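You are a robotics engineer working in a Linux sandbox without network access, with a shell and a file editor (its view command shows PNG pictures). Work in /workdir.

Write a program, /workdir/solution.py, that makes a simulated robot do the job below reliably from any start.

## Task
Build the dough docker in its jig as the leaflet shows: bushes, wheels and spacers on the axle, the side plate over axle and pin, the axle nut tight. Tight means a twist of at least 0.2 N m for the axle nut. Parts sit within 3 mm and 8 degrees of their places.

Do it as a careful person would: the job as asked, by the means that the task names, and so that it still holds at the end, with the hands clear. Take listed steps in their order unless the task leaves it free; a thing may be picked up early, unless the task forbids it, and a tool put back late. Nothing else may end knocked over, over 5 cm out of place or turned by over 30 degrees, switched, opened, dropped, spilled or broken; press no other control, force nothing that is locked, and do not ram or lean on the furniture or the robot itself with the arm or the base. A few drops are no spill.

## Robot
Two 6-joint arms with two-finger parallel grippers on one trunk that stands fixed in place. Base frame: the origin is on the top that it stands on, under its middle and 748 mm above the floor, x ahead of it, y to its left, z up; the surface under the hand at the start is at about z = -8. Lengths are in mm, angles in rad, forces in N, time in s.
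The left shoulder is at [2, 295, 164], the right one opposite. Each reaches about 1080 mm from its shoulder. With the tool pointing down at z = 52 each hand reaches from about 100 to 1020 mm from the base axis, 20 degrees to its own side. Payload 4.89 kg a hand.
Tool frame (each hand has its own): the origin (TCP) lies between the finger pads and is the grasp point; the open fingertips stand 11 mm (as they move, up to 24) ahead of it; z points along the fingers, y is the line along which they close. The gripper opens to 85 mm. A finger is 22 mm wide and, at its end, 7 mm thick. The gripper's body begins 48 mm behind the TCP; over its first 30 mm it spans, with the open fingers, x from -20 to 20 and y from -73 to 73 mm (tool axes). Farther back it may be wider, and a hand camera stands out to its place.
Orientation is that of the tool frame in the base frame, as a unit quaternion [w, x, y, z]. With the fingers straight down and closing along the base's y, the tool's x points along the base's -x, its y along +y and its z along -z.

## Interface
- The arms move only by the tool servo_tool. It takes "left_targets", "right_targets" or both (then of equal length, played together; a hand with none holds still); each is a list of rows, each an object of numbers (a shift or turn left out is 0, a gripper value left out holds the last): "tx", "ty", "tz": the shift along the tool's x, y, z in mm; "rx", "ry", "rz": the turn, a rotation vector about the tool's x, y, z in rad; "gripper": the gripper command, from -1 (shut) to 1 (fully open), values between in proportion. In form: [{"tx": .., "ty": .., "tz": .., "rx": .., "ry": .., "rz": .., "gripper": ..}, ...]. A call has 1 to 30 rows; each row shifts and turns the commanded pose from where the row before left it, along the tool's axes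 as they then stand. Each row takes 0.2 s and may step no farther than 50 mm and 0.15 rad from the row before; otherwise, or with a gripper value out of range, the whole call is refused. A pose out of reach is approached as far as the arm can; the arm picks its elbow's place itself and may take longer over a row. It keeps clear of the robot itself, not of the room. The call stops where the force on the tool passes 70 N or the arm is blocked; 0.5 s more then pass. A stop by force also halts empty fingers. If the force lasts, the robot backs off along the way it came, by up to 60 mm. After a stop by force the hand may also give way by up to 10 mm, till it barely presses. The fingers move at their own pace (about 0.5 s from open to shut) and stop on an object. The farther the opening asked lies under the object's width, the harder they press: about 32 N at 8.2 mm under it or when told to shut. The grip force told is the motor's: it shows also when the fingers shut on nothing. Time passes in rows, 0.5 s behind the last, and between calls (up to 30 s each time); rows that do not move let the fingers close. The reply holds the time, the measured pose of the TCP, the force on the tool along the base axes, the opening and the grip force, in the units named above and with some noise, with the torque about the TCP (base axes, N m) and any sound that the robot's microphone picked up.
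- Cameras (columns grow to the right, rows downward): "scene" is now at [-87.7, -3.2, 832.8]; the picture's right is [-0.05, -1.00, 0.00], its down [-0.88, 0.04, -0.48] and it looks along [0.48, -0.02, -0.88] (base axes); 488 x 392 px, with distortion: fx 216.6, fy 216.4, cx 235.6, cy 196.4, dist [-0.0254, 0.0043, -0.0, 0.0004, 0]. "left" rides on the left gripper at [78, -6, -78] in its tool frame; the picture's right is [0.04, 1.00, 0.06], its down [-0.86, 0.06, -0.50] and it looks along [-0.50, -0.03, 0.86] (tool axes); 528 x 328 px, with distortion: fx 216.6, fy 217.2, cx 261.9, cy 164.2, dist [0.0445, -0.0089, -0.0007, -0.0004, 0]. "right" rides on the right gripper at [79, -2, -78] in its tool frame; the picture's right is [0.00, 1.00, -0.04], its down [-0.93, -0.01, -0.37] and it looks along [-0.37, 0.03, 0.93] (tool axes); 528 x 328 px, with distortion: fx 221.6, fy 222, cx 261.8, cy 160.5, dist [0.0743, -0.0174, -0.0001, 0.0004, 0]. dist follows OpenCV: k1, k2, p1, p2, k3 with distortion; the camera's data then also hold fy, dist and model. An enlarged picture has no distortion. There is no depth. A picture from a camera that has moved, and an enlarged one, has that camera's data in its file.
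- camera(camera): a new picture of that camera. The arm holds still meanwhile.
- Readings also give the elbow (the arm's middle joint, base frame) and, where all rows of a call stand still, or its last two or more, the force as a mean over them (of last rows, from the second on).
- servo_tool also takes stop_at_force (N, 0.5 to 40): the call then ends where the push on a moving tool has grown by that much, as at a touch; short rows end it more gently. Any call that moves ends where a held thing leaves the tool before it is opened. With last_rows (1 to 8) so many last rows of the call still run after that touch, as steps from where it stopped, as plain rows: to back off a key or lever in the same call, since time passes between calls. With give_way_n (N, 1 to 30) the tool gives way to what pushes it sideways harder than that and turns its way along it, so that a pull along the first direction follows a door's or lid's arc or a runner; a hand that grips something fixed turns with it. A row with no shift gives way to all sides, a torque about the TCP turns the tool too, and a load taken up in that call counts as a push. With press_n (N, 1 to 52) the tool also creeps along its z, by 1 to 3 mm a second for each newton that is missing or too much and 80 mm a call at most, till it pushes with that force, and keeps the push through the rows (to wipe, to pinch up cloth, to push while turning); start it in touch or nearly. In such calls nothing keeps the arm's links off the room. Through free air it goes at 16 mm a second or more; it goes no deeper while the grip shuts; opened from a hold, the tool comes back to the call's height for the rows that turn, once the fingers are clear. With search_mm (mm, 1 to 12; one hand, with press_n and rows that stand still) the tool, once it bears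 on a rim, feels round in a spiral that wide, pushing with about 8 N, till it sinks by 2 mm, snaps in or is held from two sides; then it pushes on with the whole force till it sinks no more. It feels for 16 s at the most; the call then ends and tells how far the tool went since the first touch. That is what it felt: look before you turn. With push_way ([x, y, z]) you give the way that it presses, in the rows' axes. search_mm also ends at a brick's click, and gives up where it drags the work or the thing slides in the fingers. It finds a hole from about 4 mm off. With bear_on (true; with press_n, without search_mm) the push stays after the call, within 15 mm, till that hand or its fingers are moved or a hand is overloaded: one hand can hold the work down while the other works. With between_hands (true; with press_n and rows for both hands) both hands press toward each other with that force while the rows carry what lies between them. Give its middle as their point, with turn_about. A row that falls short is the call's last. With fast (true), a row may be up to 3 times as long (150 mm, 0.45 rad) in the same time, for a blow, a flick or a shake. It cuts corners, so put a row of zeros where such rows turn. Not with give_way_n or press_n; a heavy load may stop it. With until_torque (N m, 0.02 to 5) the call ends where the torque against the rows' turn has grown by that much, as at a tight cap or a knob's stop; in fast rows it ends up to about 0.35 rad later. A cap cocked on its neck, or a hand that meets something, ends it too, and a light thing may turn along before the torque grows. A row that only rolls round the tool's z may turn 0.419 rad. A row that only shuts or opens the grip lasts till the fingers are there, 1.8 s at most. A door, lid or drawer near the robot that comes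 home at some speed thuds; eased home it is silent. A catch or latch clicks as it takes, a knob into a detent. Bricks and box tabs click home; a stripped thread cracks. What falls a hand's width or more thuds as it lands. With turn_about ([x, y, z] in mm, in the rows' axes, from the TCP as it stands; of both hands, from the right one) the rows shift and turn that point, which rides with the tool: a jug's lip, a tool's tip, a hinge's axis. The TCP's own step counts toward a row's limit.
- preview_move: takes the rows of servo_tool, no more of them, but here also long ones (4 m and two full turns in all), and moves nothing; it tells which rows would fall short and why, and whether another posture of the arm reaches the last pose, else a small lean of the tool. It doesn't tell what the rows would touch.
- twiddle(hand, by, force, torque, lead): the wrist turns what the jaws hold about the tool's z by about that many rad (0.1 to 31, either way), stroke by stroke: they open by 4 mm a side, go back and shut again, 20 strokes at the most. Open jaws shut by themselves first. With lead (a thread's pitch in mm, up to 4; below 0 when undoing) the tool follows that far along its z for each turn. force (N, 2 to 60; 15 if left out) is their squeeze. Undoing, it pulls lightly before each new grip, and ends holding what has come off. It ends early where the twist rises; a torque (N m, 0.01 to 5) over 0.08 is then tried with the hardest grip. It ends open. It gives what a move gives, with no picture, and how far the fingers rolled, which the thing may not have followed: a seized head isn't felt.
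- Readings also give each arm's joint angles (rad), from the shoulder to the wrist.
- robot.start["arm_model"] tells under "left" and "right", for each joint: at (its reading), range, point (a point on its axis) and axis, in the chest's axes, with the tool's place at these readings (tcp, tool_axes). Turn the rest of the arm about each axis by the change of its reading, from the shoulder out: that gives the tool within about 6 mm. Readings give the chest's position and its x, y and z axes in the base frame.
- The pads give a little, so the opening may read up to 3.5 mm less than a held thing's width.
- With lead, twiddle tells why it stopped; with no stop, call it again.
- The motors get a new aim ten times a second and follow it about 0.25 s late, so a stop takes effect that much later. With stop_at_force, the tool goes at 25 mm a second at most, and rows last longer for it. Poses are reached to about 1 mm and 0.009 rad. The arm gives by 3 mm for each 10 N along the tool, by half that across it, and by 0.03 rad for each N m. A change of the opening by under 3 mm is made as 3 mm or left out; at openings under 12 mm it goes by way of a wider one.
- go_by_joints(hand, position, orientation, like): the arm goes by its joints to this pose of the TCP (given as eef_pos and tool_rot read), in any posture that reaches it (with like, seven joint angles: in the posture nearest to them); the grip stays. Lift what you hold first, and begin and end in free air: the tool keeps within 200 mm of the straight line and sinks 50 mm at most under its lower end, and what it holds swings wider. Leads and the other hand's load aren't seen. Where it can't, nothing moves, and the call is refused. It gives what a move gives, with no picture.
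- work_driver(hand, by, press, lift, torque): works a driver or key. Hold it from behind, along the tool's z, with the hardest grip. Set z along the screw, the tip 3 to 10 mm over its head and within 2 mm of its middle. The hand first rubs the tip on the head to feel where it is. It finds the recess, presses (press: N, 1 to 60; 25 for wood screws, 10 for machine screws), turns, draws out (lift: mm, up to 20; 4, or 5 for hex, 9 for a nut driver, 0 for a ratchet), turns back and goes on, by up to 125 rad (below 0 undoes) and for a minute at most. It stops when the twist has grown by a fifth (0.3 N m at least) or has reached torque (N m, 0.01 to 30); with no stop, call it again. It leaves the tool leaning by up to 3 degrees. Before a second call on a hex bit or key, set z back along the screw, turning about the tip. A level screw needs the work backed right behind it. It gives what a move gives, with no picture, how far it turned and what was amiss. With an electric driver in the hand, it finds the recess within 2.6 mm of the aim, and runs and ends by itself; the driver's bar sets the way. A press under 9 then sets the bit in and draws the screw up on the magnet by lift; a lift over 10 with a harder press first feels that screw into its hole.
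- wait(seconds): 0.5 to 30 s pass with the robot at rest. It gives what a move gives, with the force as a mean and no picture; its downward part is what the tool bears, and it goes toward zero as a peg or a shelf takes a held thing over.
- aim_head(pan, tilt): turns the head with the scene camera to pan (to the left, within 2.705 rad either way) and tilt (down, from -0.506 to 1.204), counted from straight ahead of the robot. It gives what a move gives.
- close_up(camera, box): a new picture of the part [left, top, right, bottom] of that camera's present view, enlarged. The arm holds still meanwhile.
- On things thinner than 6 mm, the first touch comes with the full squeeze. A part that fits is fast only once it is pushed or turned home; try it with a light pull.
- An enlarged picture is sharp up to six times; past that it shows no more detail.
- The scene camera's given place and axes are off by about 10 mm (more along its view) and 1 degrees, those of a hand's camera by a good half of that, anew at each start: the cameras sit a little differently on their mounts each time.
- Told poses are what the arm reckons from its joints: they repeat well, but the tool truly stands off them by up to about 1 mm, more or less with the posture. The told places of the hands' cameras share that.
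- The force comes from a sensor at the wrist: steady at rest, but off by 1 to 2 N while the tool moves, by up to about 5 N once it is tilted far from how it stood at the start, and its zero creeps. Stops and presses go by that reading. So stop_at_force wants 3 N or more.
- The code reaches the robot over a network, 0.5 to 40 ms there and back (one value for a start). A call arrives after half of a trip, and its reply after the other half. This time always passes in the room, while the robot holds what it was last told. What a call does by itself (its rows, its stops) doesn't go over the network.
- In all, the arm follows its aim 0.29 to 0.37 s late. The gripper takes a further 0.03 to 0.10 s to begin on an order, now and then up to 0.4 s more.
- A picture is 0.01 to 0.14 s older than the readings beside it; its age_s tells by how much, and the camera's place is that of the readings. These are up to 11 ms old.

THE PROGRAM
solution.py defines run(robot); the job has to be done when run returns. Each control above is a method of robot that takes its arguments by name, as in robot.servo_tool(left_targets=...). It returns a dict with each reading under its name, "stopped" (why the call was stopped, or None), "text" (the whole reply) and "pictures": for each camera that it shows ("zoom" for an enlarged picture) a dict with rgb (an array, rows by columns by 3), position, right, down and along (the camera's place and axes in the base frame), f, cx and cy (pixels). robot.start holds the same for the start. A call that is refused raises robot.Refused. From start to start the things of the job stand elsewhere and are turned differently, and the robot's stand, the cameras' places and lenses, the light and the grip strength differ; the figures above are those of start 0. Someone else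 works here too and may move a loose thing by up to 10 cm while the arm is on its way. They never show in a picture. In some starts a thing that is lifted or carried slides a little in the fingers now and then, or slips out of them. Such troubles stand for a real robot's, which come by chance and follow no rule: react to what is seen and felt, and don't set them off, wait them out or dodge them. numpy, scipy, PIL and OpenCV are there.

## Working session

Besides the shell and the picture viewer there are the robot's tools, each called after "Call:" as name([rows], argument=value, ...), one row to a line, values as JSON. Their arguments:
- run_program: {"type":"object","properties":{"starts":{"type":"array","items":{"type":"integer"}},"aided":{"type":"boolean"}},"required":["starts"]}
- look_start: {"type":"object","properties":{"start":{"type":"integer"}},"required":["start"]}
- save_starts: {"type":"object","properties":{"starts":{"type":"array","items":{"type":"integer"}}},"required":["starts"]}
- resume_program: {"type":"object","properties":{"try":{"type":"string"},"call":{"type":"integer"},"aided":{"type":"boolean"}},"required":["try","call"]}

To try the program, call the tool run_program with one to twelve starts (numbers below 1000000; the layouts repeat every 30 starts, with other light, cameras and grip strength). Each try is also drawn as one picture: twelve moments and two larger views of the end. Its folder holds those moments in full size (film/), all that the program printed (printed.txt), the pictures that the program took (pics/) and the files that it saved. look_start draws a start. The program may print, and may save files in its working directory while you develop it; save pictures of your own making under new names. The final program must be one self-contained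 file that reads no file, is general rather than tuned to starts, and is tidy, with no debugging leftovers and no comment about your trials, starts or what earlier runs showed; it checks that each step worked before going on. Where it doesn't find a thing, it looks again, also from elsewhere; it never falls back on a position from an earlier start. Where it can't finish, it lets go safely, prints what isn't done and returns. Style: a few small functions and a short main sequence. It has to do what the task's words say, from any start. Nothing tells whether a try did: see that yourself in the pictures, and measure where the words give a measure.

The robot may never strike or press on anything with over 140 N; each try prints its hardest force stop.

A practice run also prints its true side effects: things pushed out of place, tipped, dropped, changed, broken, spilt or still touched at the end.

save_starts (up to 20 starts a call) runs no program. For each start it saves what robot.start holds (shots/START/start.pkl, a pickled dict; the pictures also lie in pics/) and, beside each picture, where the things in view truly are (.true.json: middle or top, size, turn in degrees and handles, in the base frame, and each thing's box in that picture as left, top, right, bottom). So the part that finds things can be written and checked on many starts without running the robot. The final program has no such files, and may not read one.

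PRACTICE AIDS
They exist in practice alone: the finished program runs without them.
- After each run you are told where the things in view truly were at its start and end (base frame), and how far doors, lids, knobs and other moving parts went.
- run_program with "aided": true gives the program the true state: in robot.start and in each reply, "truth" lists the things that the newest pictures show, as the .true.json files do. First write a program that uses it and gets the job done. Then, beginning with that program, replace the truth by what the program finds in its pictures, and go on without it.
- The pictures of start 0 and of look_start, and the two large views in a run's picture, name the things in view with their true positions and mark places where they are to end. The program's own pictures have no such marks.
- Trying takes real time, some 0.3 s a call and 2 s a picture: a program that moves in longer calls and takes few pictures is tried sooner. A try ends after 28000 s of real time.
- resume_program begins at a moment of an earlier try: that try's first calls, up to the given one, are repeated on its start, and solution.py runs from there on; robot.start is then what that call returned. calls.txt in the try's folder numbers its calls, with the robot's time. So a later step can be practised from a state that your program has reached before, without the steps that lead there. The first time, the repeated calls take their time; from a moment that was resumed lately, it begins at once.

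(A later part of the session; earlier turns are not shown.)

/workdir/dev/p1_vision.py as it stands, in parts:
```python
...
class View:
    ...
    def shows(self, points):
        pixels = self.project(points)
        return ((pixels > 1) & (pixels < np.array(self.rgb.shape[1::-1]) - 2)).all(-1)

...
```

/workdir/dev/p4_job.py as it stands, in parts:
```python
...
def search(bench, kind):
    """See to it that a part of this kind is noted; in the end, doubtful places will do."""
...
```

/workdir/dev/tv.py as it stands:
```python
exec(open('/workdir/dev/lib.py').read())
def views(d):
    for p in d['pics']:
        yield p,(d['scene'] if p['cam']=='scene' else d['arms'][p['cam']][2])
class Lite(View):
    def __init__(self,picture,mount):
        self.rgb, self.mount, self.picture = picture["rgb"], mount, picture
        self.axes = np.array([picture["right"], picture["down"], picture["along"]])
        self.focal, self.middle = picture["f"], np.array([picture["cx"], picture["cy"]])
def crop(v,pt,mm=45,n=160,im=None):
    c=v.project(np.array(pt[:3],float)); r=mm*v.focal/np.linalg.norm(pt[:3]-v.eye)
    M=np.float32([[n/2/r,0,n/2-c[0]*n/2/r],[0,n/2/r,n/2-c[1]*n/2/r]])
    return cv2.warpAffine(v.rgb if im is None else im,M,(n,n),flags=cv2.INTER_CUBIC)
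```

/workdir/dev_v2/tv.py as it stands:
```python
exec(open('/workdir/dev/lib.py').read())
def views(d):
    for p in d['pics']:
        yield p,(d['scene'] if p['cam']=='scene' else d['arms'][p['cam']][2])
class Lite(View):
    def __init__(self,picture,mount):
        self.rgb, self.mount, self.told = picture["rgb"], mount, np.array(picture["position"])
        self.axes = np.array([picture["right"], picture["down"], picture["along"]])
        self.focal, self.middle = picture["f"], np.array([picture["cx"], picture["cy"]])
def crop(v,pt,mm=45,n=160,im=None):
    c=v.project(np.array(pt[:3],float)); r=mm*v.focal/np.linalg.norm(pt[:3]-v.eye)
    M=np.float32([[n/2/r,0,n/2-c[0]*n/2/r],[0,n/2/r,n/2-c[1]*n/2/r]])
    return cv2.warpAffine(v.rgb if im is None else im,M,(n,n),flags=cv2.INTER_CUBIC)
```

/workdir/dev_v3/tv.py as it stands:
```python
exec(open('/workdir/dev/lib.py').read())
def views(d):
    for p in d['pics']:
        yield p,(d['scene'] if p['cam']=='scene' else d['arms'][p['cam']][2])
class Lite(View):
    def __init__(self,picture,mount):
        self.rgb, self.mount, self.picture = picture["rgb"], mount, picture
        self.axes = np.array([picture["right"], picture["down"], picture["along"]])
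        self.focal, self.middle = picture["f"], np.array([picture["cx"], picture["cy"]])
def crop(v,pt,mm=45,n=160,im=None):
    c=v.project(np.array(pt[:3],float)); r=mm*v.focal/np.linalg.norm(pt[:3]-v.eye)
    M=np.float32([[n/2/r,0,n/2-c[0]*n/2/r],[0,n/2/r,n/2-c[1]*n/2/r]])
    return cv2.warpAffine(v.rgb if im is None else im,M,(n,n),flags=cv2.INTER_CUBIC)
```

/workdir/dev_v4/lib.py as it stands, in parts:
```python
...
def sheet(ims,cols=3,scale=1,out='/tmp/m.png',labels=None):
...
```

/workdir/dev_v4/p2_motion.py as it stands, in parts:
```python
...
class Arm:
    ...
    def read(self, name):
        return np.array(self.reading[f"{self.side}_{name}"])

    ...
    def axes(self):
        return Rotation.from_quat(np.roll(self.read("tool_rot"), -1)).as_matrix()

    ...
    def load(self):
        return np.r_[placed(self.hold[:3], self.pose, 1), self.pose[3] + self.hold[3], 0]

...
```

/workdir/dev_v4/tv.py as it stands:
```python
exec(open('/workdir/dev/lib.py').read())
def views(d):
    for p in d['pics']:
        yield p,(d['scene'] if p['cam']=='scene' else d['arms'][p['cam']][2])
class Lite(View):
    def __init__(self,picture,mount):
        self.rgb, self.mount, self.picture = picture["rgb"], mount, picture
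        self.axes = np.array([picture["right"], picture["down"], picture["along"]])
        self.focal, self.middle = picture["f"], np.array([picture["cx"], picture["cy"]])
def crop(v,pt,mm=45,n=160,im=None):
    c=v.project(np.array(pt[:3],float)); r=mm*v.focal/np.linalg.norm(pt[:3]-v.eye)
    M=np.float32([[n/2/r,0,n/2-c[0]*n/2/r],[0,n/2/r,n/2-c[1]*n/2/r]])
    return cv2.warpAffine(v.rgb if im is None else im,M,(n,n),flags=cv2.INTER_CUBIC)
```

```bash
cd /workdir; echo == 13; grep -n -i "pass\|block\|^!\|108" runs/024_start13/log.txt | cut -c1-330 | head; echo; head -60 runs/024_start13/log.txt | cut -c1-200; grep FIX runs/024_start13/log.txt
```

```text
== 13
73:   108 servo l t155 1  [433.9, 340.7, 82.3] F [-0.2, -0.1, -0.5] gap 65.1 0.0  
494:   456 servo r t716 1  [272.4, -232.4, 22.6] F [-0.7, 0.7, 0.8] gap 25.3 35.3 stopped in row 1 (right hand): the force on the tool passed its limit at 108 N (the readings are from after the stop); the commanded pose is now the measured one ['stops so far: 1, the hardest at 108 N']
497:   457 servo r t718 3  [271.6, -232.5, 91.5] F [0.0, 0.6, -0.6] gap 25.3 35.1  ['stops so far: 1, the hardest at 108 N']
498:   459 servo r t721 13  [310.8, 76.4, 209.8] F [0.0, 0.7, 0.4] gap 25.3 35.6  ['stops so far: 1, the hardest at 108 N']
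500:   461 servo r t722 1  [309.7, 77.3, 190.7] F [-0.8, 1.0, 0.4] gap 25.3 35.6  ['stops so far: 1, the hardest at 108 N']
503:   462 servo r t726 16 {'stop_at_force': 9} [309.6, 77.2, 169.1] F [-0.9, 0.5, 2.1] gap 25.3 35.5  ['stops so far: 1, the hardest at 108 N']
505:   463 servo r t727 1 {'stop_at_force': 6} [309.7, 77.3, 169.1] F [-0.8, 0.3, 5.5] gap 25.3 35.6  ['stops so far: 1, the hardest at 108 N']
506:   464 servo r t729 1  [309.7, 77.3, 169.1] F [-0.6, 0.4, 0.5] gap 37.2 0.0  ['stops so far: 1, the hardest at 108 N']
507:   465 servo r t730 2  [309.8, 77.2, 207.3] F [-0.6, 0.5, -0.3] gap 37.2 0.1  ['stops so far: 1, the hardest at 108 N']
509:   467 servo r t731 2  [266.4, 89.4, 203.9] F [-0.3, 0.8, 0.2] gap 37.2 0.0  ['stops so far: 1, the hardest at 108 N']

   3 servo l t2 4  [499.1, 399.8, 399.9] F [0.4, 0.1, -0.2] gap 85.1 0.1  
   5 servo r t4 6  [499.7, -400.0, 400.5] F [-0.2, 0.4, -0.2] gap 85.1 0.1  
> find_leaflet ()
< find_leaflet None cpu 4.9
> find_jig ()
< find_jig None cpu 0.5
> measure_jig (left)
   9 servo l t12 10  [307.4, 76.9, 273.0] F [0.0, 0.1, -0.7] gap 85.1 0.1  
   10 servo l t13 1  [306.6, 75.6, 276.2] F [-0.5, 0.1, -0.6] gap 85.1 0.1  
   13 servo l t14 2  [344.9, 71.7, 254.8] F [-0.3, 0.8, -0.3] gap 85.1 0.0  
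   17 servo l t17 11  [306.0, 81.6, 205.3] F [0.1, -0.8, -0.1] gap 85.1 0.1  
   21 servo l t19 4  [320.4, 105.5, 198.4] F [-1.3, 1.6, 0.0] gap 85.1 0.0  
   25 servo l t24 22  [305.7, 105.1, 200.4] F [0.0, 1.4, 0.7] gap 85.1 0.0  
   29 servo l t25 4  [305.9, 80.6, 205.4] F [-0.3, 0.2, -0.6] gap 85.1 0.2  
   33 servo l t28 11  [280.0, 86.9, 195.3] F [0.9, -0.3, -0.5] gap 85.1 0.0  
< measure_jig None cpu 19.6
   37 servo l t50 11  [500.9, 400.0, 398.9] F [0.0, -0.6, -0.6] gap 85.1 0.1  
> measure_jig (right)
   39 servo r t54 13  [348.5, 68.0, 256.5] F [0.0, -0.2, 0.1] gap 85.1 0.0  
   43 servo r t57 11  [310.9, 77.2, 207.7] F [-0.2, -0.1, 0.2] gap 85.1 0.1  
   47 servo r t58 4  [309.6, 48.9, 202.0] F [-2.2, -0.4, 0.1] gap 85.1 0.0  
   51 servo r t64 22  [298.7, 56.6, 203.0] F [-1.7, 0.0, 0.3] gap 85.1 0.1  
   55 servo r t65 4  [309.9, 77.4, 208.7] F [-0.7, -0.2, 0.1] gap 85.1 0.1  
   59 servo r t68 11  [285.2, 85.7, 198.2] F [-0.2, 0.0, 0.2] gap 85.1 0.1  
< measure_jig None cpu 19.7
   63 servo r t92 15  [501.0, -399.6, 401.2] F [-0.2, -0.1, 0.0] gap 85.1 0.0  
> adjust_scene_camera ()
< adjust_scene_camera None cpu 1.9
> find_leaflet ()
< find_leaflet None cpu 5.0
> build (0)
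SURVEY bush 11 ((bush,[175.3 28.9 -2.0 0.00 0.00]),(bush,[300.8 5.7 -2.0 0.00 0.00]),(wheel,[101.1 -187.9 -2.0 0.08 0.00]),(plate,[208.3 -170.2 -2.0 2.78 0.00]),(spacer,[413.8 -154.2 -2.0 0.00 0.00]),
> approach (bush)
   82 servo l t119 23  [178.6, 28.1, 94.5] F [0.5, 0.0, -0.1] gap 85.1 0.0  
   83 servo l t120 1  [174.9, 28.4, 95.9] F [0.7, -0.4, -0.4] gap 85.1 0.0  
   84 servo l t121 1  [174.8, 28.4, 95.9] F [0.9, -0.6, -0.4] gap 31.7 0.1  
> locate (left,bush,[175.3 28.9 -2.0 0.00 0.00])
  SIGHT 85 bush [175.3 28.9 -1.9 0.00 0.00] -> [2.7 -0.3 0.0 0.00 0.00] ev 1.12 
< locate [178.0 28.7 -1.9 0.00 0.00] cpu 0.7
< approach (left,[178.0 28.7 -1.9 0.00 0.00],[178.0 28.7 23.5 0.00 0.00],17.7,31.7,True,0.0,0.0) cpu 2.5
> take (bush,(left,[178.0 28.7 -1.9 0.00 0.00],[178.0 28.7 23.5 0.00 0.00],17.7,31.7,True,0.0,0.0))
   87 servo l t123 1  [178.2, 29.0, 85.7] F [-0.6, 0.1, -0.6] gap 31.7 0.0  
   88 servo l t127 20 {'stop_at_force': 6} [178.4, 28.8, 27.4] F [0.3, -0.3, -0.6] gap 31.7 0.1  
   89 servo l t129 4 {'stop_at_force': 4} [177.1, 28.6, 23.3] F [0.2, -0.4, -0.5] gap 31.7 0.0  
   90 servo l t130 1  [177.1, 28.6, 23.2] F [0.4, -0.3, -0.4] gap 18.5 35.9  
< take None cpu 0.0
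> line_up (left,[285.4 83.8 18.8 -0.25 0.00])
   91 servo l t131 3  [177.3, 29.3, 93.6] F [-0.5, 0.6, -0.5] gap 18.5 35.9  
   93 servo l t134 9  [285.3, 82.6, 210.8] F [-0.7, -0.2, -0.3] gap 18.5 36.4  
  SIGHT 94 bush [286.2 82.4 185.7 -0.25 0.00] -> [-0.2 0.3 0.0 0.00 0.00] ev 0.84 
   95 servo l t135 1  [284.7, 83.8, 191.3] F [0.5, 0.4, -0.3] gap 18.5 35.7  
< line_up [284.8 83.7 43.9 -0.25 0.00] cpu 0.1
> lower (left,[284.8 83.7 43.9 -0.25 0.00],121.8)
   96 servo l t140 22 {'stop_at_force': 9} [284.9, 83.5, 160.6] F [0.2, -0.3, -0.1] gap 18.5 35.8  
< lower None cpu 0.0
   97 servo l t143 14 {'stop_at_force': 6} [285.0, 83.2, 118.9] F [-0.6, -1.1, -0.5] gap 18.5 35.9  
   98 servo l t144 1  [284.9, 83.2, 118.8] F [-0.8, -1.2, -0.2] gap 30.4 0.0  
   99 servo l t146 4  [284.7, 83.5, 210.8] F [-0.5, 0.4, -0.8] gap 30.4 0.1  
> height_on_axle (left,0)
   101 servo l t147 2  [266.6, 88.8, 203.6] F [0.9, 0.2, -0.2] gap 30.4 0.1  
FIX [368.0 56.0 -2.0 -0.25 0.00] {'back wall': ('[368.0 56.0 -2.0 -0.25 0.00]', 1), 'end wall': ('[368.0 56.0 -5.0 -1.82 0.00]', 1), 'leaflet': ('[616.0 -29.0 -2.0 -0.28 0.00]', np.float64(1.06)), 'jig': ('[286.0 84.0 -2.0 -0.26 0.00]', np.float64(0.968))} [('[285.4 83.8 -1.9 -0.25 0.00]', np.float64(0.9701303035069764), '[-3.7 0.9 12.0 -0.14 -0.28 -0.15]'), ('[285.7 83.7 -2.0 -0.26 0.00]', np.float64(0.9680546633259937), '[-3.4 3.5 -0.2 0.25 0.23 -1.66]')]
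```

View /workdir/runs/024_start13/film.png

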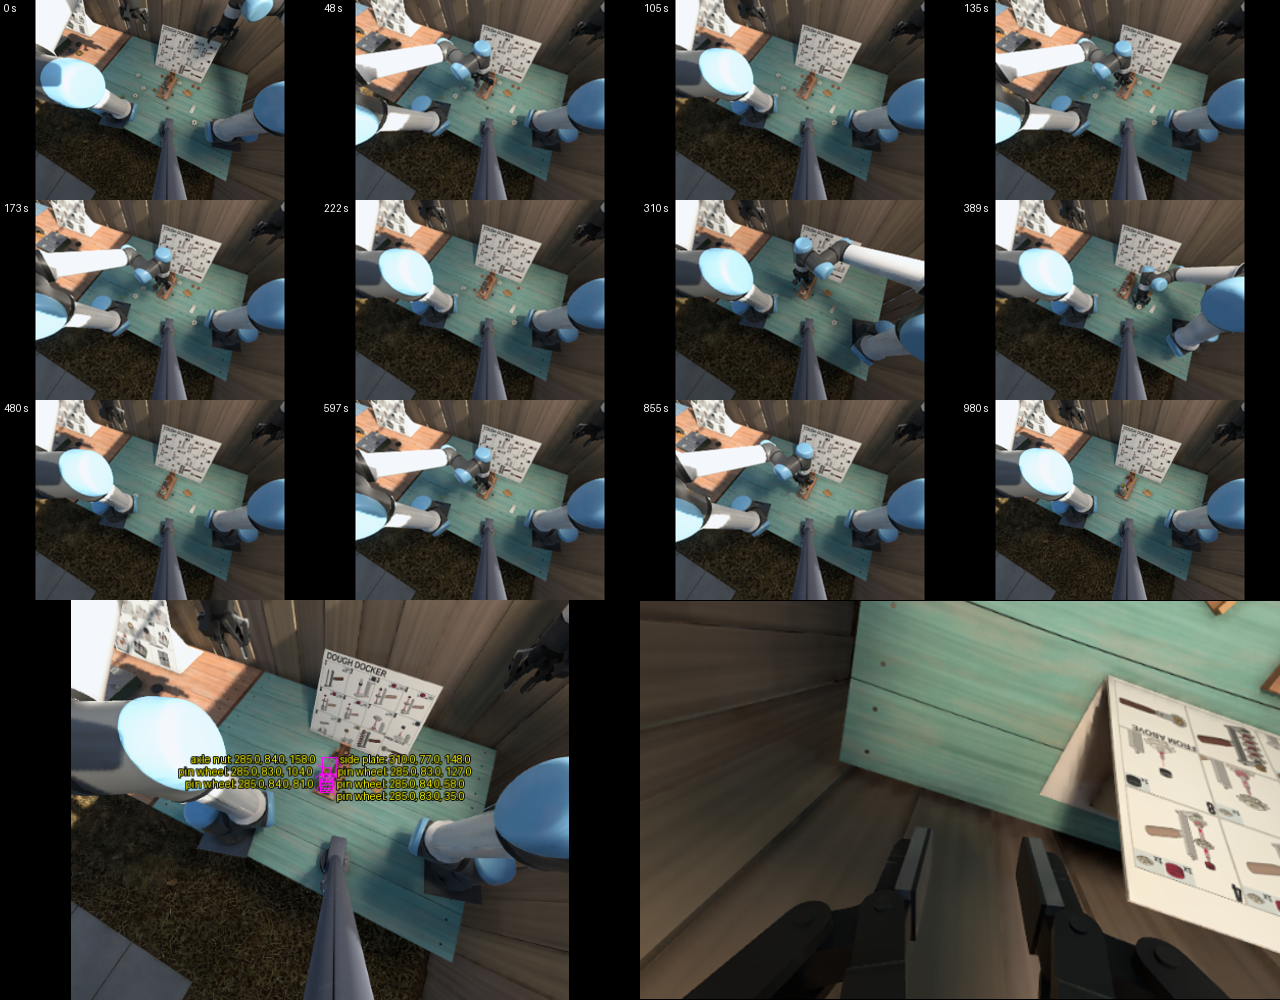

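```bash
cd /workdir; sed -n 470,498p runs/024_start13/log.txt | cut -c1-220; for d in runs/02[1-4]*; do echo -n "${d#runs/} "; grep -A6 "^> take (plate" $d/log.txt | grep -v "^--" | python3 -c "
import sys,re
o=[]
for l in sys.stdin:
    if l.startswith('> take'):
        m=re.findall(r'\[([^\]]*)\]',l); z0=float(m[1].split()[2]); o.append('| tbl %s plan %.1f:'%(m[0].split()[2],z0))
    elif 'servo' in l:
        m=re.findall(r'\[([^\]]*)\]',l); z=float(m[0].split(',')[2]); F=float(m[1].split(',')[2])
        if z<z0+4: o.append('%.1f%s F%.0f g%s'%(z-z0,'*' if 'stopped' in l else '',F,re.search(r'gap (\S+)',l).group(1)))
print(' '.join(o))"; done
```

```text
   437 servo r t686 3  [231.5, -179.4, 94.7] F [-0.7, 0.0, -1.2] gap 25.3 35.7  
> free_spot ((right,[208.3 -170.2 -2.0 2.78 0.00],[231.4 -178.9 25.4 -0.36 0.30],25.4,39.4,False,0.3,0.0))
< free_spot ([290.0 -240.0 -2.0 2.79 0.00],[294.4 -241.6 24.2 -0.36 0.30]) cpu 2.1
   439 servo r t689 3  [294.4, -241.5, 96.3] F [-1.1, -0.1, -1.1] gap 25.3 36.1  
   440 servo r t694 21 {'stop_at_force': 5} [295.3, -241.4, 34.5] F [-0.9, -0.2, -0.4] gap 25.3 35.9  
   441 servo r t697 15 {'stop_at_force': 4} [294.6, -241.7, 24.8] F [-1.0, -0.1, 0.2] gap 25.3 35.8 stopped in row 13 (right hand): the force on the tool changed by as much as was asked 
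   442 servo r t698 1  [294.6, -241.7, 24.8] F [-0.8, -0.1, 0.1] gap 37.6 0.1  
   443 servo r t699 3  [293.7, -241.4, 96.1] F [-0.9, -0.5, -0.9] gap 37.6 0.0  
> approach (plate)
   445 servo r t701 3  [290.4, -239.6, 95.6] F [-0.4, 0.2, 0.0] gap 37.6 0.0  
   446 servo r t703 1  [290.4, -239.8, 95.4] F [-0.6, 0.4, 0.2] gap 40.7 0.1  
> locate (right,plate,[290.0 -240.0 -2.0 2.79 0.00])
  SIGHT 447 plate [290.0 -240.0 -2.0 2.79 0.00] -> [-18.3 7.3 0.0 2.77 0.00] ev 0.95 
< locate [271.7 -232.7 -2.0 2.77 0.00] cpu 1.4
   449 servo r t705 1  [271.8, -232.7, 94.9] F [-0.2, 0.8, -0.2] gap 40.7 0.1  
   450 servo r t706 1  [271.8, -232.6, 94.9] F [-0.2, 0.5, -0.2] gap 40.5 0.0  
> locate (right,plate,[271.7 -232.7 -2.0 2.77 0.00])
  SIGHT 451 plate [271.7 -232.7 -2.0 2.77 0.00] -> [0.1 0.1 0.0 2.77 0.00] ev 0.80 
< locate [271.7 -232.6 -2.0 2.77 0.00] cpu 1.3
< approach (right,[271.7 -232.6 -2.0 2.77 0.00],[271.7 -232.6 23.2 -0.37 0.00],25.4,39.4,True,0.0,0.0) cpu 3.7
> take (plate,(right,[271.7 -232.6 -2.0 2.77 0.00],[271.7 -232.6 23.2 -0.37 0.00],25.4,39.4,True,0.0,0.0))
   453 servo r t708 1  [271.8, -232.8, 85.3] F [-0.4, 0.7, 0.4] gap 40.5 0.1  
   454 servo r t713 20 {'stop_at_force': 6} [271.9, -232.5, 27.2] F [-0.4, 0.9, 0.3] gap 40.5 0.1  
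   455 servo r t716 9 {'stop_at_force': 4} [272.4, -232.4, 20.2] F [-0.4, 0.8, 2.8] gap 40.7 0.1  
   456 servo r t716 1  [272.4, -232.4, 22.6] F [-0.7, 0.7, 0.8] gap 25.3 35.3 stopped in row 1 (right hand): the force on the tool passed its limit at 108 N (the readings are from after the stop); the commanded pose is n
< take None cpu 0.0
> line_up (right,[310.0 77.2 145.0 -0.26 0.00])
   457 servo r t718 3  [271.6, -232.5, 91.5] F [0.0, 0.6, -0.6] gap 25.3 35.1  ['stops so far: 1, the hardest at 108 N']
   459 servo r t721 13  [310.8, 76.4, 209.8] F [0.0, 0.7, 0.4] gap 25.3 35.6  ['stops so far: 1, the hardest at 108 N']
021_start32 | tbl -4.3 plan 20.9: -2.9* F0 g39.1 -0.7 F-1 g39.1 -0.7 F-1 g24.9
021_start36 | tbl -8.5 plan 16.7: -2.0* F0 g38.7 0.2 F-1 g38.7 0.1 F-0 g24.3
021_start37 | tbl 0.1 plan 25.3: -3.2* F1 g40.5 -1.3 F-0 g40.5 -1.1 F-0 g25.6
021_start39 | tbl -3.3 plan 21.9: -2.6* F-0 g39.7 -0.6 F-1 g39.7 -0.7 F-1 g24.8
021_start40 | tbl -0.5 plan 24.7: -2.3* F1 g39.1 -0.2 F-1 g39.1 -0.2 F-0 g24.3
021_start41 | tbl -4.7 plan 13.2: -3.5 F0 g85.2 -1.3 F4 g77.2 | tbl -4.7 plan 20.4: -3.0* F0 g40.0 -0.8 F0 g40.0 -0.9 F0 g25.6
022_start0 | tbl -8.7 plan 16.4: -1.8* F0 g39.8 0.3 F-0 g39.8 0.3 F-0 g25.4
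022_start3 | tbl -5.3 plan 19.9: -1.8* F1 g39.7 0.0 F-0 g39.7 0.0 F0 g25.6
022_start35 | tbl -4.9 plan 22.4: -3.3* F0 g40.4 -1.3 F0 g40.4 -1.3 F0 g26.0 | tbl -4.9 plan 20.3: -3.3* F0 g40.8 -1.5 F0 g40.8 -1.5 F0 g26.0
022_start38 | tbl -1.7 plan 23.5: -2.1* F1 g39.4 -0.3 F0 g39.4 -0.1 F0 g25.0
022_start39 | tbl -3.3 plan 21.9: -2.5* F2 g39.7 -0.8 F1 g39.7 -0.8 F1 g24.8
022_start64 
023_start31 | tbl -1.9 plan 23.2: 3.4 F0 g39.5 -3.0 F1 g39.5 -1.6 F6 g24.8
023_start33 | tbl -4.5 plan 20.7: -2.8* F1 g39.5 -0.7 F-1 g39.5 -1.0 F-0 g0.0 -1.0 F-0 g40.0 | tbl -4.3 plan 20.8: -2.5* F0 g40.0 -0.5 F-0 g40.0 -0.4 F-1 g25.5
023_start61 | tbl -1.6 plan 23.6: -2.6* F2 g39.6 -0.6 F1 g39.6 -0.2 F2 g25.2
023_start64 | tbl -2.1 plan 23.0: -2.1* F0 g39.6 0.1 F-0 g39.6 0.1 F-0 g25.2
023_start66 | tbl -8.0 plan 17.2: -2.2* F0 g38.7 -0.1 F-0 g38.7 0.0 F0 g24.3
023_start70 | tbl -0.6 plan 24.6: -2.4* F0 g38.9 -0.3 F-0 g38.9 -0.2 F0 g24.3
024_start101 | tbl -5.2 plan 12.5: -3.7 F1 g85.3 -0.6 F12 g77.0 | tbl -5.2 plan 19.9: -2.5* F1 g40.3 -0.4 F1 g40.3 -0.4 F0 g25.6
024_start12 | tbl -6.2 plan 19.0: -2.3* F1 g38.6 -0.3 F-0 g38.6 -0.3 F0 g24.2
024_start13 | tbl -2.0 plan 25.4: 3.8 F-0 g39.2 -2.6* F0 g39.2 -0.8 F-0 g39.2 -0.7 F-0 g25.3 | tbl -2.0 plan 23.2: -3.0 F3 g40.7 -0.6* F1 g25.3
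024_start14 | tbl -7.2 plan 18.0: -2.3* F1 g39.2 0.0 F-0 g39.2 0.0 F-0 g25.2 | tbl -7.2 plan 18.0: -2.5 F2 g40.0 -1.0 F7 g25.2
024_start15 | tbl -4.2 plan 21.0: 3.8 F1 g39.1 -2.9 F2 g39.1 -1.8 F4 g25.3
024_start16 
024_start17 
024_start92 | tbl -4.4 plan 20.8: -2.8* F0 g39.6 -0.8 F-0 g39.6 -0.7 F-0 g24.8
024_start95 | tbl -4.6 plan 22.7: -3.0* F0 g39.6 -1.1 F-1 g39.6 -1.0 F-0 g25.9 | tbl -4.6 plan 20.6: 3.8 F1 g40.8 -3.5 F1 g40.8 -2.0 F5 g25.9
024_start97 | tbl 0.4 plan 25.5: -3.0 F4 g40.5 -1.7 F6 g25.9
024_start98 | tbl -0.9 plan 24.3: -2.5* F1 g39.1 -0.5 F0 g39.1 -0.6 F1 g24.8
024_start99 | tbl -2.1 plan 23.0: -3.6* F-2 g38.9 -1.3 F-1 g38.9 -1.1 F-2 g25.2
```

```bash
cd /workdir; grep -n "SURVEY\|^!" runs/024_start16/log.txt | cut -c1-600; cat > /tmp/a.py <<'EOF'
exec(open('/workdir/dev/tv.py').read())
d=pickle.load(open('/workdir/runs/024_start16/dbg.pkl','rb'))
ims=[];L=[]
pt=np.array([262.,320,3])
for p,m in views(d):
    v=Lite(p,m)
    if v.shows(pt) and (pt-v.eye)@v.axes[2]>0 and v.focal/np.linalg.norm(pt-v.eye)>0.7:
        ims.append(crop(v,pt,70,220)); L.append('%d %s'%(p['call'],p['cam']))
print(len(ims)); sheet(ims[:28],7,1,labels=L)
EOF
python3 /tmp/a.py
```

```text
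32:SURVEY bush 11 ((bush,[531.5 -206.2 -6.7 0.00 0.00]),(bush,[501.5 -130.7 -6.7 0.00 0.00]),(wheel,[167.8 -2.6 -6.7 -0.02 0.00]),(wheel,[421.7 -164.8 -6.7 0.19 0.00]),(spacer,[296.9 -251.2 -6.7 0.00 0.00]),(spacer,[174.3 -115.0 -6.7 0.00 0.00]),(wheel,[228.4 165.0 -6.7 0.42 0.00]),(spacer,[305.5 -16.9 -6.7 0.00 0.00]),(spacer,[178.6 83.5 -6.7 0.00 0.00]),(plate,[275.6 323.2 -6.7 2.28 0.00]),(wheel,[323.6 182.5 -6.7 0.45 0.00])) wood 194 cpu 14
344:SURVEY wheel 2 ((plate,[275.7 323.0 -6.7 2.29 0.00]),(bush,[504.8 -132.3 -6.7 0.00 0.00])) wood 544 cpu 19
347:SURVEY wheel 3 ((plate,[275.8 323.1 -6.7 2.29 0.00]),(nut,[183.4 282.9 -6.7 0.00 0.00]),(bush,[502.1 -131.5 -6.7 0.00 0.00])) wood 689 cpu 90
350:SURVEY wheel 3 ((bush,[501.6 -130.7 -6.7 0.00 0.00]),(plate,[266.2 318.1 -6.7 2.29 0.00]),(nut,[183.3 284.7 -6.7 0.00 0.00])) wood 541 cpu 81
353:SURVEY wheel 3 ((plate,[265.4 315.2 -6.7 2.29 0.00]),(nut,[183.4 283.5 -6.7 0.00 0.00]),(bush,[504.1 -132.9 -6.7 0.00 0.00])) wood 433 cpu 84
356:SURVEY wheel 3 ((nut,[183.4 283.5 -6.7 0.00 0.00]),(plate,[275.7 323.1 -6.7 2.28 0.00]),(bush,[504.5 -132.0 -6.7 0.00 0.00])) wood 545 cpu 72
359:SURVEY wheel 3 ((plate,[275.7 323.2 -6.7 2.29 0.00]),(nut,[183.5 282.9 -6.7 0.00 0.00]),(bush,[503.6 -131.7 -6.7 0.00 0.00])) wood 678 cpu 94
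362:SURVEY wheel 3 ((bush,[501.6 -130.7 -6.7 0.00 0.00]),(plate,[266.1 318.2 -6.7 2.29 0.00]),(nut,[183.5 284.7 -6.7 0.00 0.00])) wood 501 cpu 86
365:SURVEY wheel 3 ((plate,[265.2 314.8 -6.7 2.29 0.00]),(nut,[183.0 283.1 -6.7 0.00 0.00]),(bush,[504.1 -132.5 -6.7 0.00 0.00])) wood 447 cpu 88
366:!  build Trouble('no wheel is to be seen')
26
```

View /tmp/m.png

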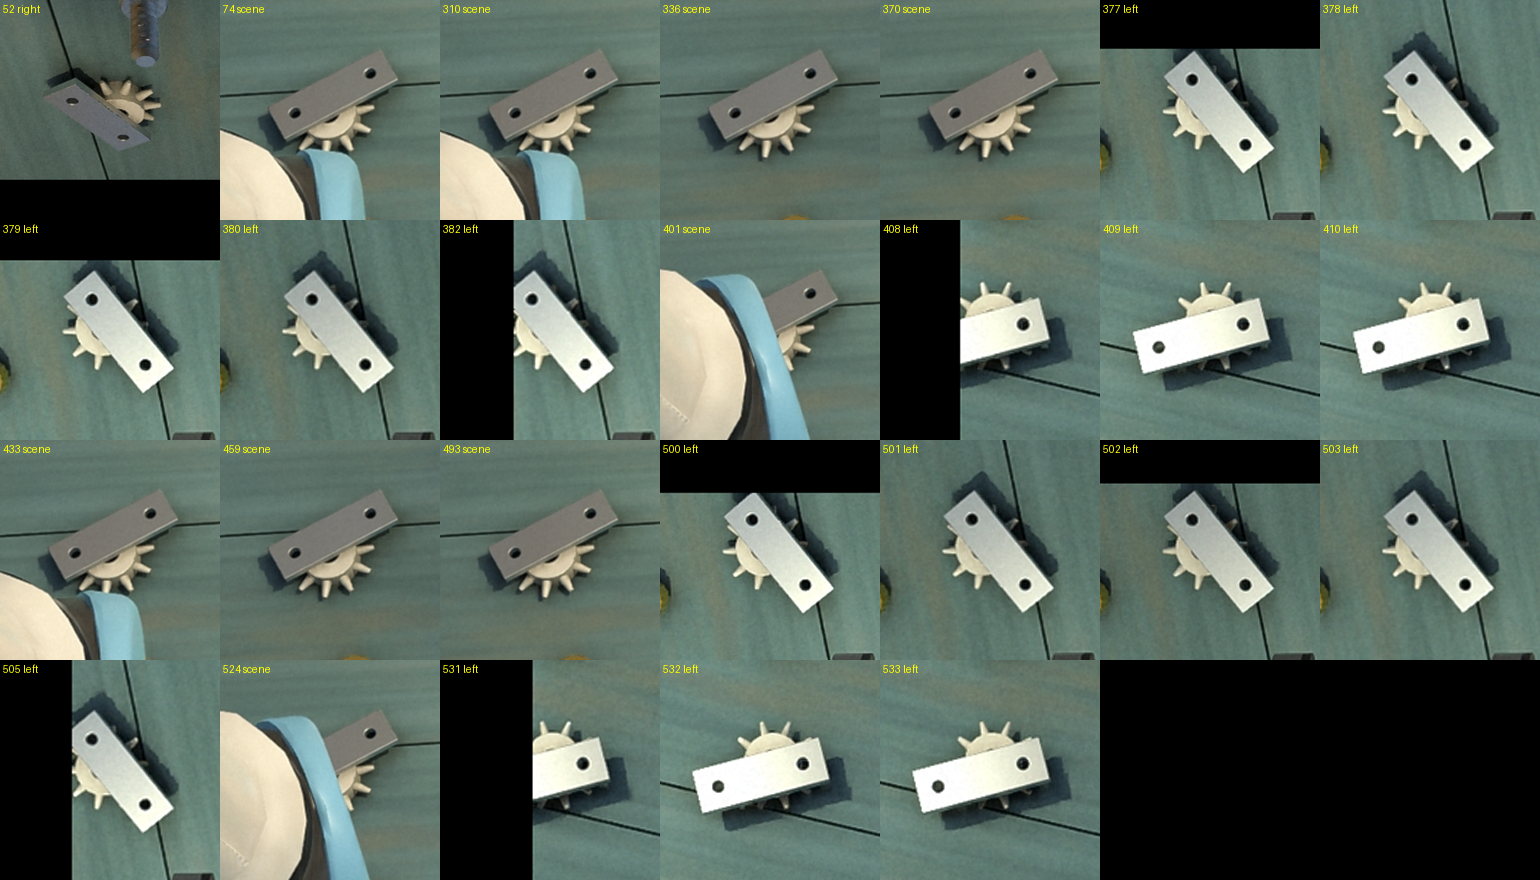

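```bash
cd /workdir; grep FIX runs/024_start17/log.txt; grep -n "build (6)" runs/024_start17/log.txt; awk '/build \(6\)/{f=1} f' runs/024_start17/log.txt | head -90 | cut -c1-330
```

```text
FIX [256.0 -68.0 -4.0 -0.24 0.00] {'back wall': ('[256.0 -68.0 -4.0 -0.24 0.00]', 1), 'end wall': ('[256.0 -68.0 -5.0 -1.81 0.00]', 1), 'leaflet': ('[524.0 -127.0 -4.0 -0.24 0.00]', np.float64(1.02)), 'jig': ('[172.2 -54.3 -4.0 -0.22 0.00]', np.float64(0.972))} [('[172.0 -54.5 -3.8 -0.23 0.00]', np.float64(0.9700714583047295), '[-3.7 2.4 -8.5 -0.60 -0.36 0.02]'), ('[171.9 -54.8 -4.0 -0.22 0.00]', np.float64(0.9724201769662159), '[-1.8 6.3 -3.5 0.08 -1.13 1.41]')]
247:> build (6)
> build (6)
   238 servo r t367 14  [499.2, -401.6, 399.1] F [0.2, -0.5, 0.0] gap 63.6 0.1  
SURVEY spacer 5 ((wheel,[13.0 168.4 -4.0 0.59 0.00]),(bush,[308.1 -22.1 -4.0 0.00 0.00]),(nut,[255.2 -162.1 -4.0 0.00 0.00]),(plate,[311.5 58.3 -4.0 1.50 0.00]),(wheel,[179.3 252.5 -4.0 0.44 0.00])) wood 419 cpu 19
   262 servo r t389 7  [438.5, -158.9, 420.3] F [-0.3, -0.4, -0.3] gap 63.6 0.0  
   264 servo l t391 7  [439.8, 159.4, 417.7] F [-0.1, 0.8, 0.2] gap 34.4 0.1  
SURVEY spacer 6 ((spacer,[154.1 -362.9 -4.0 2.21 0.50]),(bush,[308.1 -22.1 -4.0 0.00 0.00]),(wheel,[13.0 168.4 -4.0 0.59 0.00]),(nut,[255.1 -162.1 -4.0 0.00 0.00]),(plate,[311.4 58.2 -4.0 1.50 0.00]),(wheel,[179.3 252.5 -4.0 0.44 0.00])) wood 442 cpu 36
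> approach (spacer)
   281 servo l t429 7  [499.7, 401.0, 400.4] F [-1.0, 1.0, 0.4] gap 34.4 0.0  
   283 servo r t432 12  [164.7, -356.5, 92.9] F [-1.0, -1.8, 0.0] gap 63.6 0.0  
   284 servo r t433 1  [164.7, -356.2, 94.0] F [-1.0, -1.3, -0.5] gap 38.4 0.0  
> locate (right,spacer,[154.1 -362.9 -4.0 2.21 0.50])
  SIGHT 285 spacer [154.1 -362.9 -4.0 2.21 0.50] -> [-2.7 1.2 0.0 0.00 0.00] ev 1.01 
   287 servo r t436 2  [213.5, -388.3, 103.9] F [-1.6, -1.4, -0.2] gap 38.4 0.0  
  SIGHT 288 spacer [154.1 -362.9 -4.0 2.21 0.50] -> None 
< locate [151.5 -361.8 -4.0 0.00 0.00] cpu 2.9
   290 servo r t439 2  [161.2, -354.5, 91.1] F [-1.1, -1.5, -0.4] gap 38.4 0.1  
   291 servo r t440 1  [161.4, -354.7, 91.2] F [-1.0, -1.7, -0.3] gap 38.4 0.0  
> locate (right,spacer,[151.5 -361.8 -4.0 0.00 0.00])
  SIGHT 292 spacer [151.5 -361.8 -4.0 0.00 0.00] -> [0.2 0.1 0.0 0.00 0.00] ev 1.01 
   294 servo r t443 2  [210.1, -387.4, 101.0] F [-1.8, -1.5, -0.6] gap 38.4 0.1  
  SIGHT 295 spacer [151.5 -361.8 -4.0 0.00 0.00] -> None 
< locate [151.6 -361.7 -4.0 0.00 0.00] cpu 3.3
< approach (right,[151.6 -361.7 -4.0 0.00 0.00],[161.7 -354.4 19.2 0.63 1.02],23.0,37.0,False,1.0,0.0) cpu 7.2
> take (spacer,(right,[151.6 -361.7 -4.0 0.00 0.00],[161.7 -354.4 19.2 0.63 1.02],23.0,37.0,False,1.0,0.0))
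   preview right hand would fall short: row 2 (row 2: the arm would meet the robot's body; short by 6.0 mm and 0.0 rad; no clear posture reaches the last pose from here; it does with the tool turned by [-0.035, 
   preview right hand would fall short: row 5 (row 5: the arm would meet the robot's body; short by 8.0 mm and 0.0 rad; no clear posture reaches the last pose from here; it does with the tool turned by [-0.035, 
   preview right hand would fall short: row 4 (row 4: the arm would meet the robot's body; short by 9.0 mm and 0.0 rad; no clear posture reaches the last pose from here; it does with the tool turned by [-0.035, 
   preview right hand would fall short: row 4 (row 4: the arm would meet the robot's body; short by 5.0 mm and 0.0 rad; no clear posture reaches the last pose from here; it does with the tool turned by [-0.035, 
   preview right hand would fall short: row 7 (row 7: the arm would meet the robot's body; short by 8.0 mm and 0.0 rad; no clear posture reaches the last pose from here; it does with the tool turned by [-0.035, 
   preview right hand would fall short: row 6 (row 6: the arm would meet the robot's body; short by 9.0 mm and 0.0 rad; no clear posture reaches the last pose from here; it does with the tool turned by [-0.035, 
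   preview right hand would fall short: row 11 (row 11: the arm would meet the robot's body; short by 8.0 mm and 0.0 rad; no clear posture reaches the last pose from here; it does with the tool turned by [-0.035
   preview right hand would fall short: row 10 (row 10: the arm would meet the robot's body; short by 7.0 mm and 0.0 rad; no clear posture reaches the last pose from here; it does with the tool turned by [-0.035
   preview right hand would fall short: row 15 (row 15: the arm would meet the robot's body; short by 8.0 mm and 0.0 rad; no clear posture reaches the last pose from here; it does with the tool turned by [-0.035
   preview right hand would fall short: row 14 (row 14: the arm would meet the robot's body; short by 9.0 mm and 0.0 rad; no clear posture reaches the last pose from here; it does with the tool turned by [-0.035
   preview right hand would fall short: row 6 (row 6: the arm would meet the robot's body; short by 3.0 mm and 0.017 rad; no clear posture reaches the last pose from here; it does with the tool turned by [-0.035
   preview right hand would fall short: row 4 (row 4: the arm would meet the robot's body; short by 5.0 mm and 0.017 rad; no clear posture reaches the last pose from here; it does with the tool turned by [-0.035
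   preview right hand would fall short: row 6 (row 6: the arm would meet the robot's body; short by 4.0 mm and 0.017 rad; no clear posture reaches the last pose from here; it does with the tool turned by [-0.035
   310 servo r t446 7  [163.5, -353.2, 82.7] F [-0.8, -2.4, -0.5] gap 38.4 0.1  
   311 servo r t447 1  [163.5, -353.2, 82.9] F [-0.9, -2.5, -0.3] gap 38.4 0.0  
   312 servo r t448 1  [163.5, -353.2, 82.9] F [-0.9, -2.6, -0.5] gap 38.4 0.1  
!  take Trouble('the right hand fell short')
   314 servo r t451 12  [501.0, -400.6, 398.8] F [-0.1, 0.7, -0.2] gap 38.4 0.0  
SURVEY spacer 6 ((spacer,[151.6 -361.7 -4.0 0.00 0.00]),(wheel,[13.0 168.4 -4.0 0.59 0.00]),(bush,[308.1 -22.1 -4.0 0.00 0.00]),(nut,[255.2 -162.1 -4.0 0.00 0.00]),(plate,[311.5 58.1 -4.0 1.50 0.00]),(wheel,[179.3 252.5 -4.0 0.44 0.00])) wood 350 cpu 38
> approach (spacer)
   331 servo r t492 12  [162.4, -353.6, 90.5] F [-1.3, -2.3, 0.0] gap 38.4 0.0  
   332 servo r t493 1  [162.3, -353.6, 90.3] F [-0.9, -2.2, -0.2] gap 38.4 0.1  
> locate (right,spacer,[151.6 -361.7 -4.0 0.00 0.00])
  SIGHT 333 spacer [151.6 -361.7 -4.0 0.00 0.00] -> [-0.1 -0.1 0.0 0.00 0.00] ev 0.99 
   335 servo r t496 2  [211.1, -386.7, 100.3] F [-1.7, -1.8, 0.0] gap 38.4 0.1  
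  SIGHT 336 spacer [151.6 -361.7 -4.0 0.00 0.00] -> None 
< locate [151.5 -361.7 -4.0 0.00 0.00] cpu 2.8
< approach (right,[151.5 -361.7 -4.0 0.00 0.00],[161.6 -354.5 19.2 0.63 1.02],23.0,37.0,False,1.0,0.0) cpu 3.5
> take (spacer,(right,[151.5 -361.7 -4.0 0.00 0.00],[161.6 -354.5 19.2 0.63 1.02],23.0,37.0,False,1.0,0.0))
   preview right hand would fall short: row 2 (row 2: the arm would meet the robot's body; short by 6.0 mm and 0.0 rad; no clear posture reaches the last pose from here; it does with the tool turned by [-0.035, 
   preview right hand would fall short: row 5 (row 5: the arm would meet the robot's body; short by 8.0 mm and 0.0 rad; no clear posture reaches the last pose from here; it does with the tool turned by [-0.035, 
   preview right hand would fall short: row 4 (row 4: the arm would meet the robot's body; short by 9.0 mm and 0.0 rad; no clear posture reaches the last pose from here; it does with the tool turned by [-0.035, 
   preview right hand would fall short: row 4 (row 4: the arm would meet the robot's body; short by 6.0 mm and 0.0 rad; no clear posture reaches the last pose from here; it does with the tool turned by [-0.035, 
   preview right hand would fall short: row 7 (row 7: the arm would meet the robot's body; short by 8.0 mm and 0.0 rad; no clear posture reaches the last pose from here; it does with the tool turned by [-0.035, 
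   preview right hand would fall short: row 6 (row 6: the arm would meet the robot's body; short by 7.0 mm and 0.0 rad; no clear posture reaches the last pose from here; it does with the tool turned by [-0.035, 
   preview right hand would fall short: row 11 (row 11: the arm would meet the robot's body; short by 8.0 mm and 0.0 rad; no clear posture reaches the last pose from here; it does with the tool turned by [-0.035
   preview right hand would fall short: row 10 (row 10: the arm would meet the robot's body; short by 9.0 mm and 0.0 rad; no clear posture reaches the last pose from here; it does with the tool turned by [-0.035
   preview right hand would fall short: row 15 (row 15: the arm would meet the robot's body; short by 9.0 mm and 0.0 rad; no clear posture reaches the last pose from here; it does with the tool turned by [-0.035
   preview right hand would fall short: row 14 (row 14: the arm would meet the robot's body; short by 9.0 mm and 0.0 rad; no clear posture reaches the last pose from here; it does with the tool turned by [-0.035
   preview right hand would fall short: row 4 (row 4: the arm would meet the robot's body; short by 5.0 mm and 0.0 rad; no clear posture reaches the last pose from here; it does with the tool turned by [-0.035, 
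   preview right hand would fall short: row 5 (row 5: the arm would meet the robot's body; short by 5.0 mm and 0.0 rad; no clear posture reaches the last pose from here; it does with the tool turned by [-0.035, 
   preview right hand would fall short: row 5 (row 5: the arm would meet the robot's body; short by 6.0 mm and 0.0 rad; no clear posture reaches the last pose from here; it does with the tool turned by [-0.035, 
   preview right hand would fall short: row 7 (row 7: the arm would meet the robot's body; short by 3.0 mm and 0.017 rad; no clear posture reaches the last pose from here; it does with the tool turned by [-0.035
   preview right hand would fall short: row 5 (row 5: the arm would meet the robot's body; short by 5.0 mm and 0.017 rad; no clear posture reaches the last pose from here; it does with the tool turned by [-0.035
   preview right hand would fall short: row 7 (row 7: the arm would meet the robot's body; short by 4.0 mm and 0.0 rad; no clear posture reaches the last pose from here; it does with the tool turned by [-0.035, 
   preview right hand would fall short: row 6 (row 6: the arm would meet the robot's body; short by 5.0 mm and 0.017 rad; no clear posture reaches the last pose from here; it does with the tool turned by [-0.035
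   preview right hand would fall short: row 8 (row 8: the arm would meet the robot's body; short by 7.0 mm and 0.035 rad; no clear posture reaches the last pose from here; it does with the tool turned by [-0.035
   preview right hand would fall short: row 6 (row 6: the arm would meet the robot's body; short by 6.0 mm and 0.0 rad; no clear posture reaches the last pose from here; it does with the tool turned by [-0.035, 
   preview right hand would fall short: row 6 (row 6: the arm would meet the robot's body; short by 5.0 mm and 0.0 rad; no clear posture reaches the last pose from here; it does with the tool turned by [-0.035, 
   preview right hand would fall short: row 7 (row 7: the arm would meet the robot's body; short by 4.0 mm and 0.017 rad; no clear posture reaches the last pose from here; it does with the tool turned by [-0.035
   preview right hand would fall short: row 6 (row 6: the arm would meet the robot's body; short by 4.0 mm and 0.017 rad; no clear posture reaches the last pose from here; it does with the tool turned by [-0.035
   preview right hand would fall short: row 5 (row 5: the arm would meet the robot's body; short by 6.0 mm and 0.017 rad; no clear posture reaches the last pose from here; it does with the tool turned by [-0.035
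   preview right hand would fall short: row 7 (row 7: the arm would meet the robot's body; short by 4.0 mm and 0.017 rad; no clear posture reaches the last pose from here; it does with the tool turned by [-0.035
   preview right hand would fall short: row 6 (row 6: the arm would meet the robot's body; short by 4.0 mm and 0.0 rad; no clear posture reaches the last pose from here; it does with the tool turned by [-0.035, 
!  take Trouble('the right hand finds no clear way')
   363 servo r t500 11  [500.2, -399.3, 400.2] F [-0.3, -0.2, 0.0] gap 38.4 0.2  
SURVEY spacer 6 ((spacer,[151.5 -361.7 -4.0 0.00 0.00]),(wheel,[13.0 168.4 -4.0 0.59 0.00]),(bush,[308.1 -22.1 -4.0 0.00 0.00]),(nut,[255.1 -162.2 -4.0 0.00 0.00]),(plate,[311.4 58.1 -4.0 1.50 0.00]),(wheel,[179.3 252.5 -4.0 0.44 0.00])) wood 350 cpu 36
> approach (spacer)
   380 servo r t540 12  [161.5, -353.0, 90.3] F [-1.2, -1.5, -0.4] gap 38.4 0.0  
   381 servo r t541 1  [161.8, -353.0, 90.5] F [-0.8, -1.6, -0.3] gap 38.4 0.1  
> locate (right,spacer,[151.5 -361.7 -4.0 0.00 0.00])
  SIGHT 382 spacer [151.5 -361.7 -4.0 0.00 0.00] -> [-0.1 0.1 0.0 0.00 0.00] ev 1.03 
   384 servo r t543 2  [210.6, -385.8, 100.3] F [-1.5, -0.7, -0.4] gap 38.4 0.1  
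  SIGHT 385 spacer [151.5 -361.7 -4.0 0.00 0.00] -> None 
< locate [151.5 -361.6 -4.0 0.00 0.00] cpu 2.8
< approach (right,[151.5 -361.6 -4.0 0.00 0.00],[161.5 -354.3 19.2 0.63 1.02],23.0,37.0,False,1.0,0.0) cpu 3.6
```

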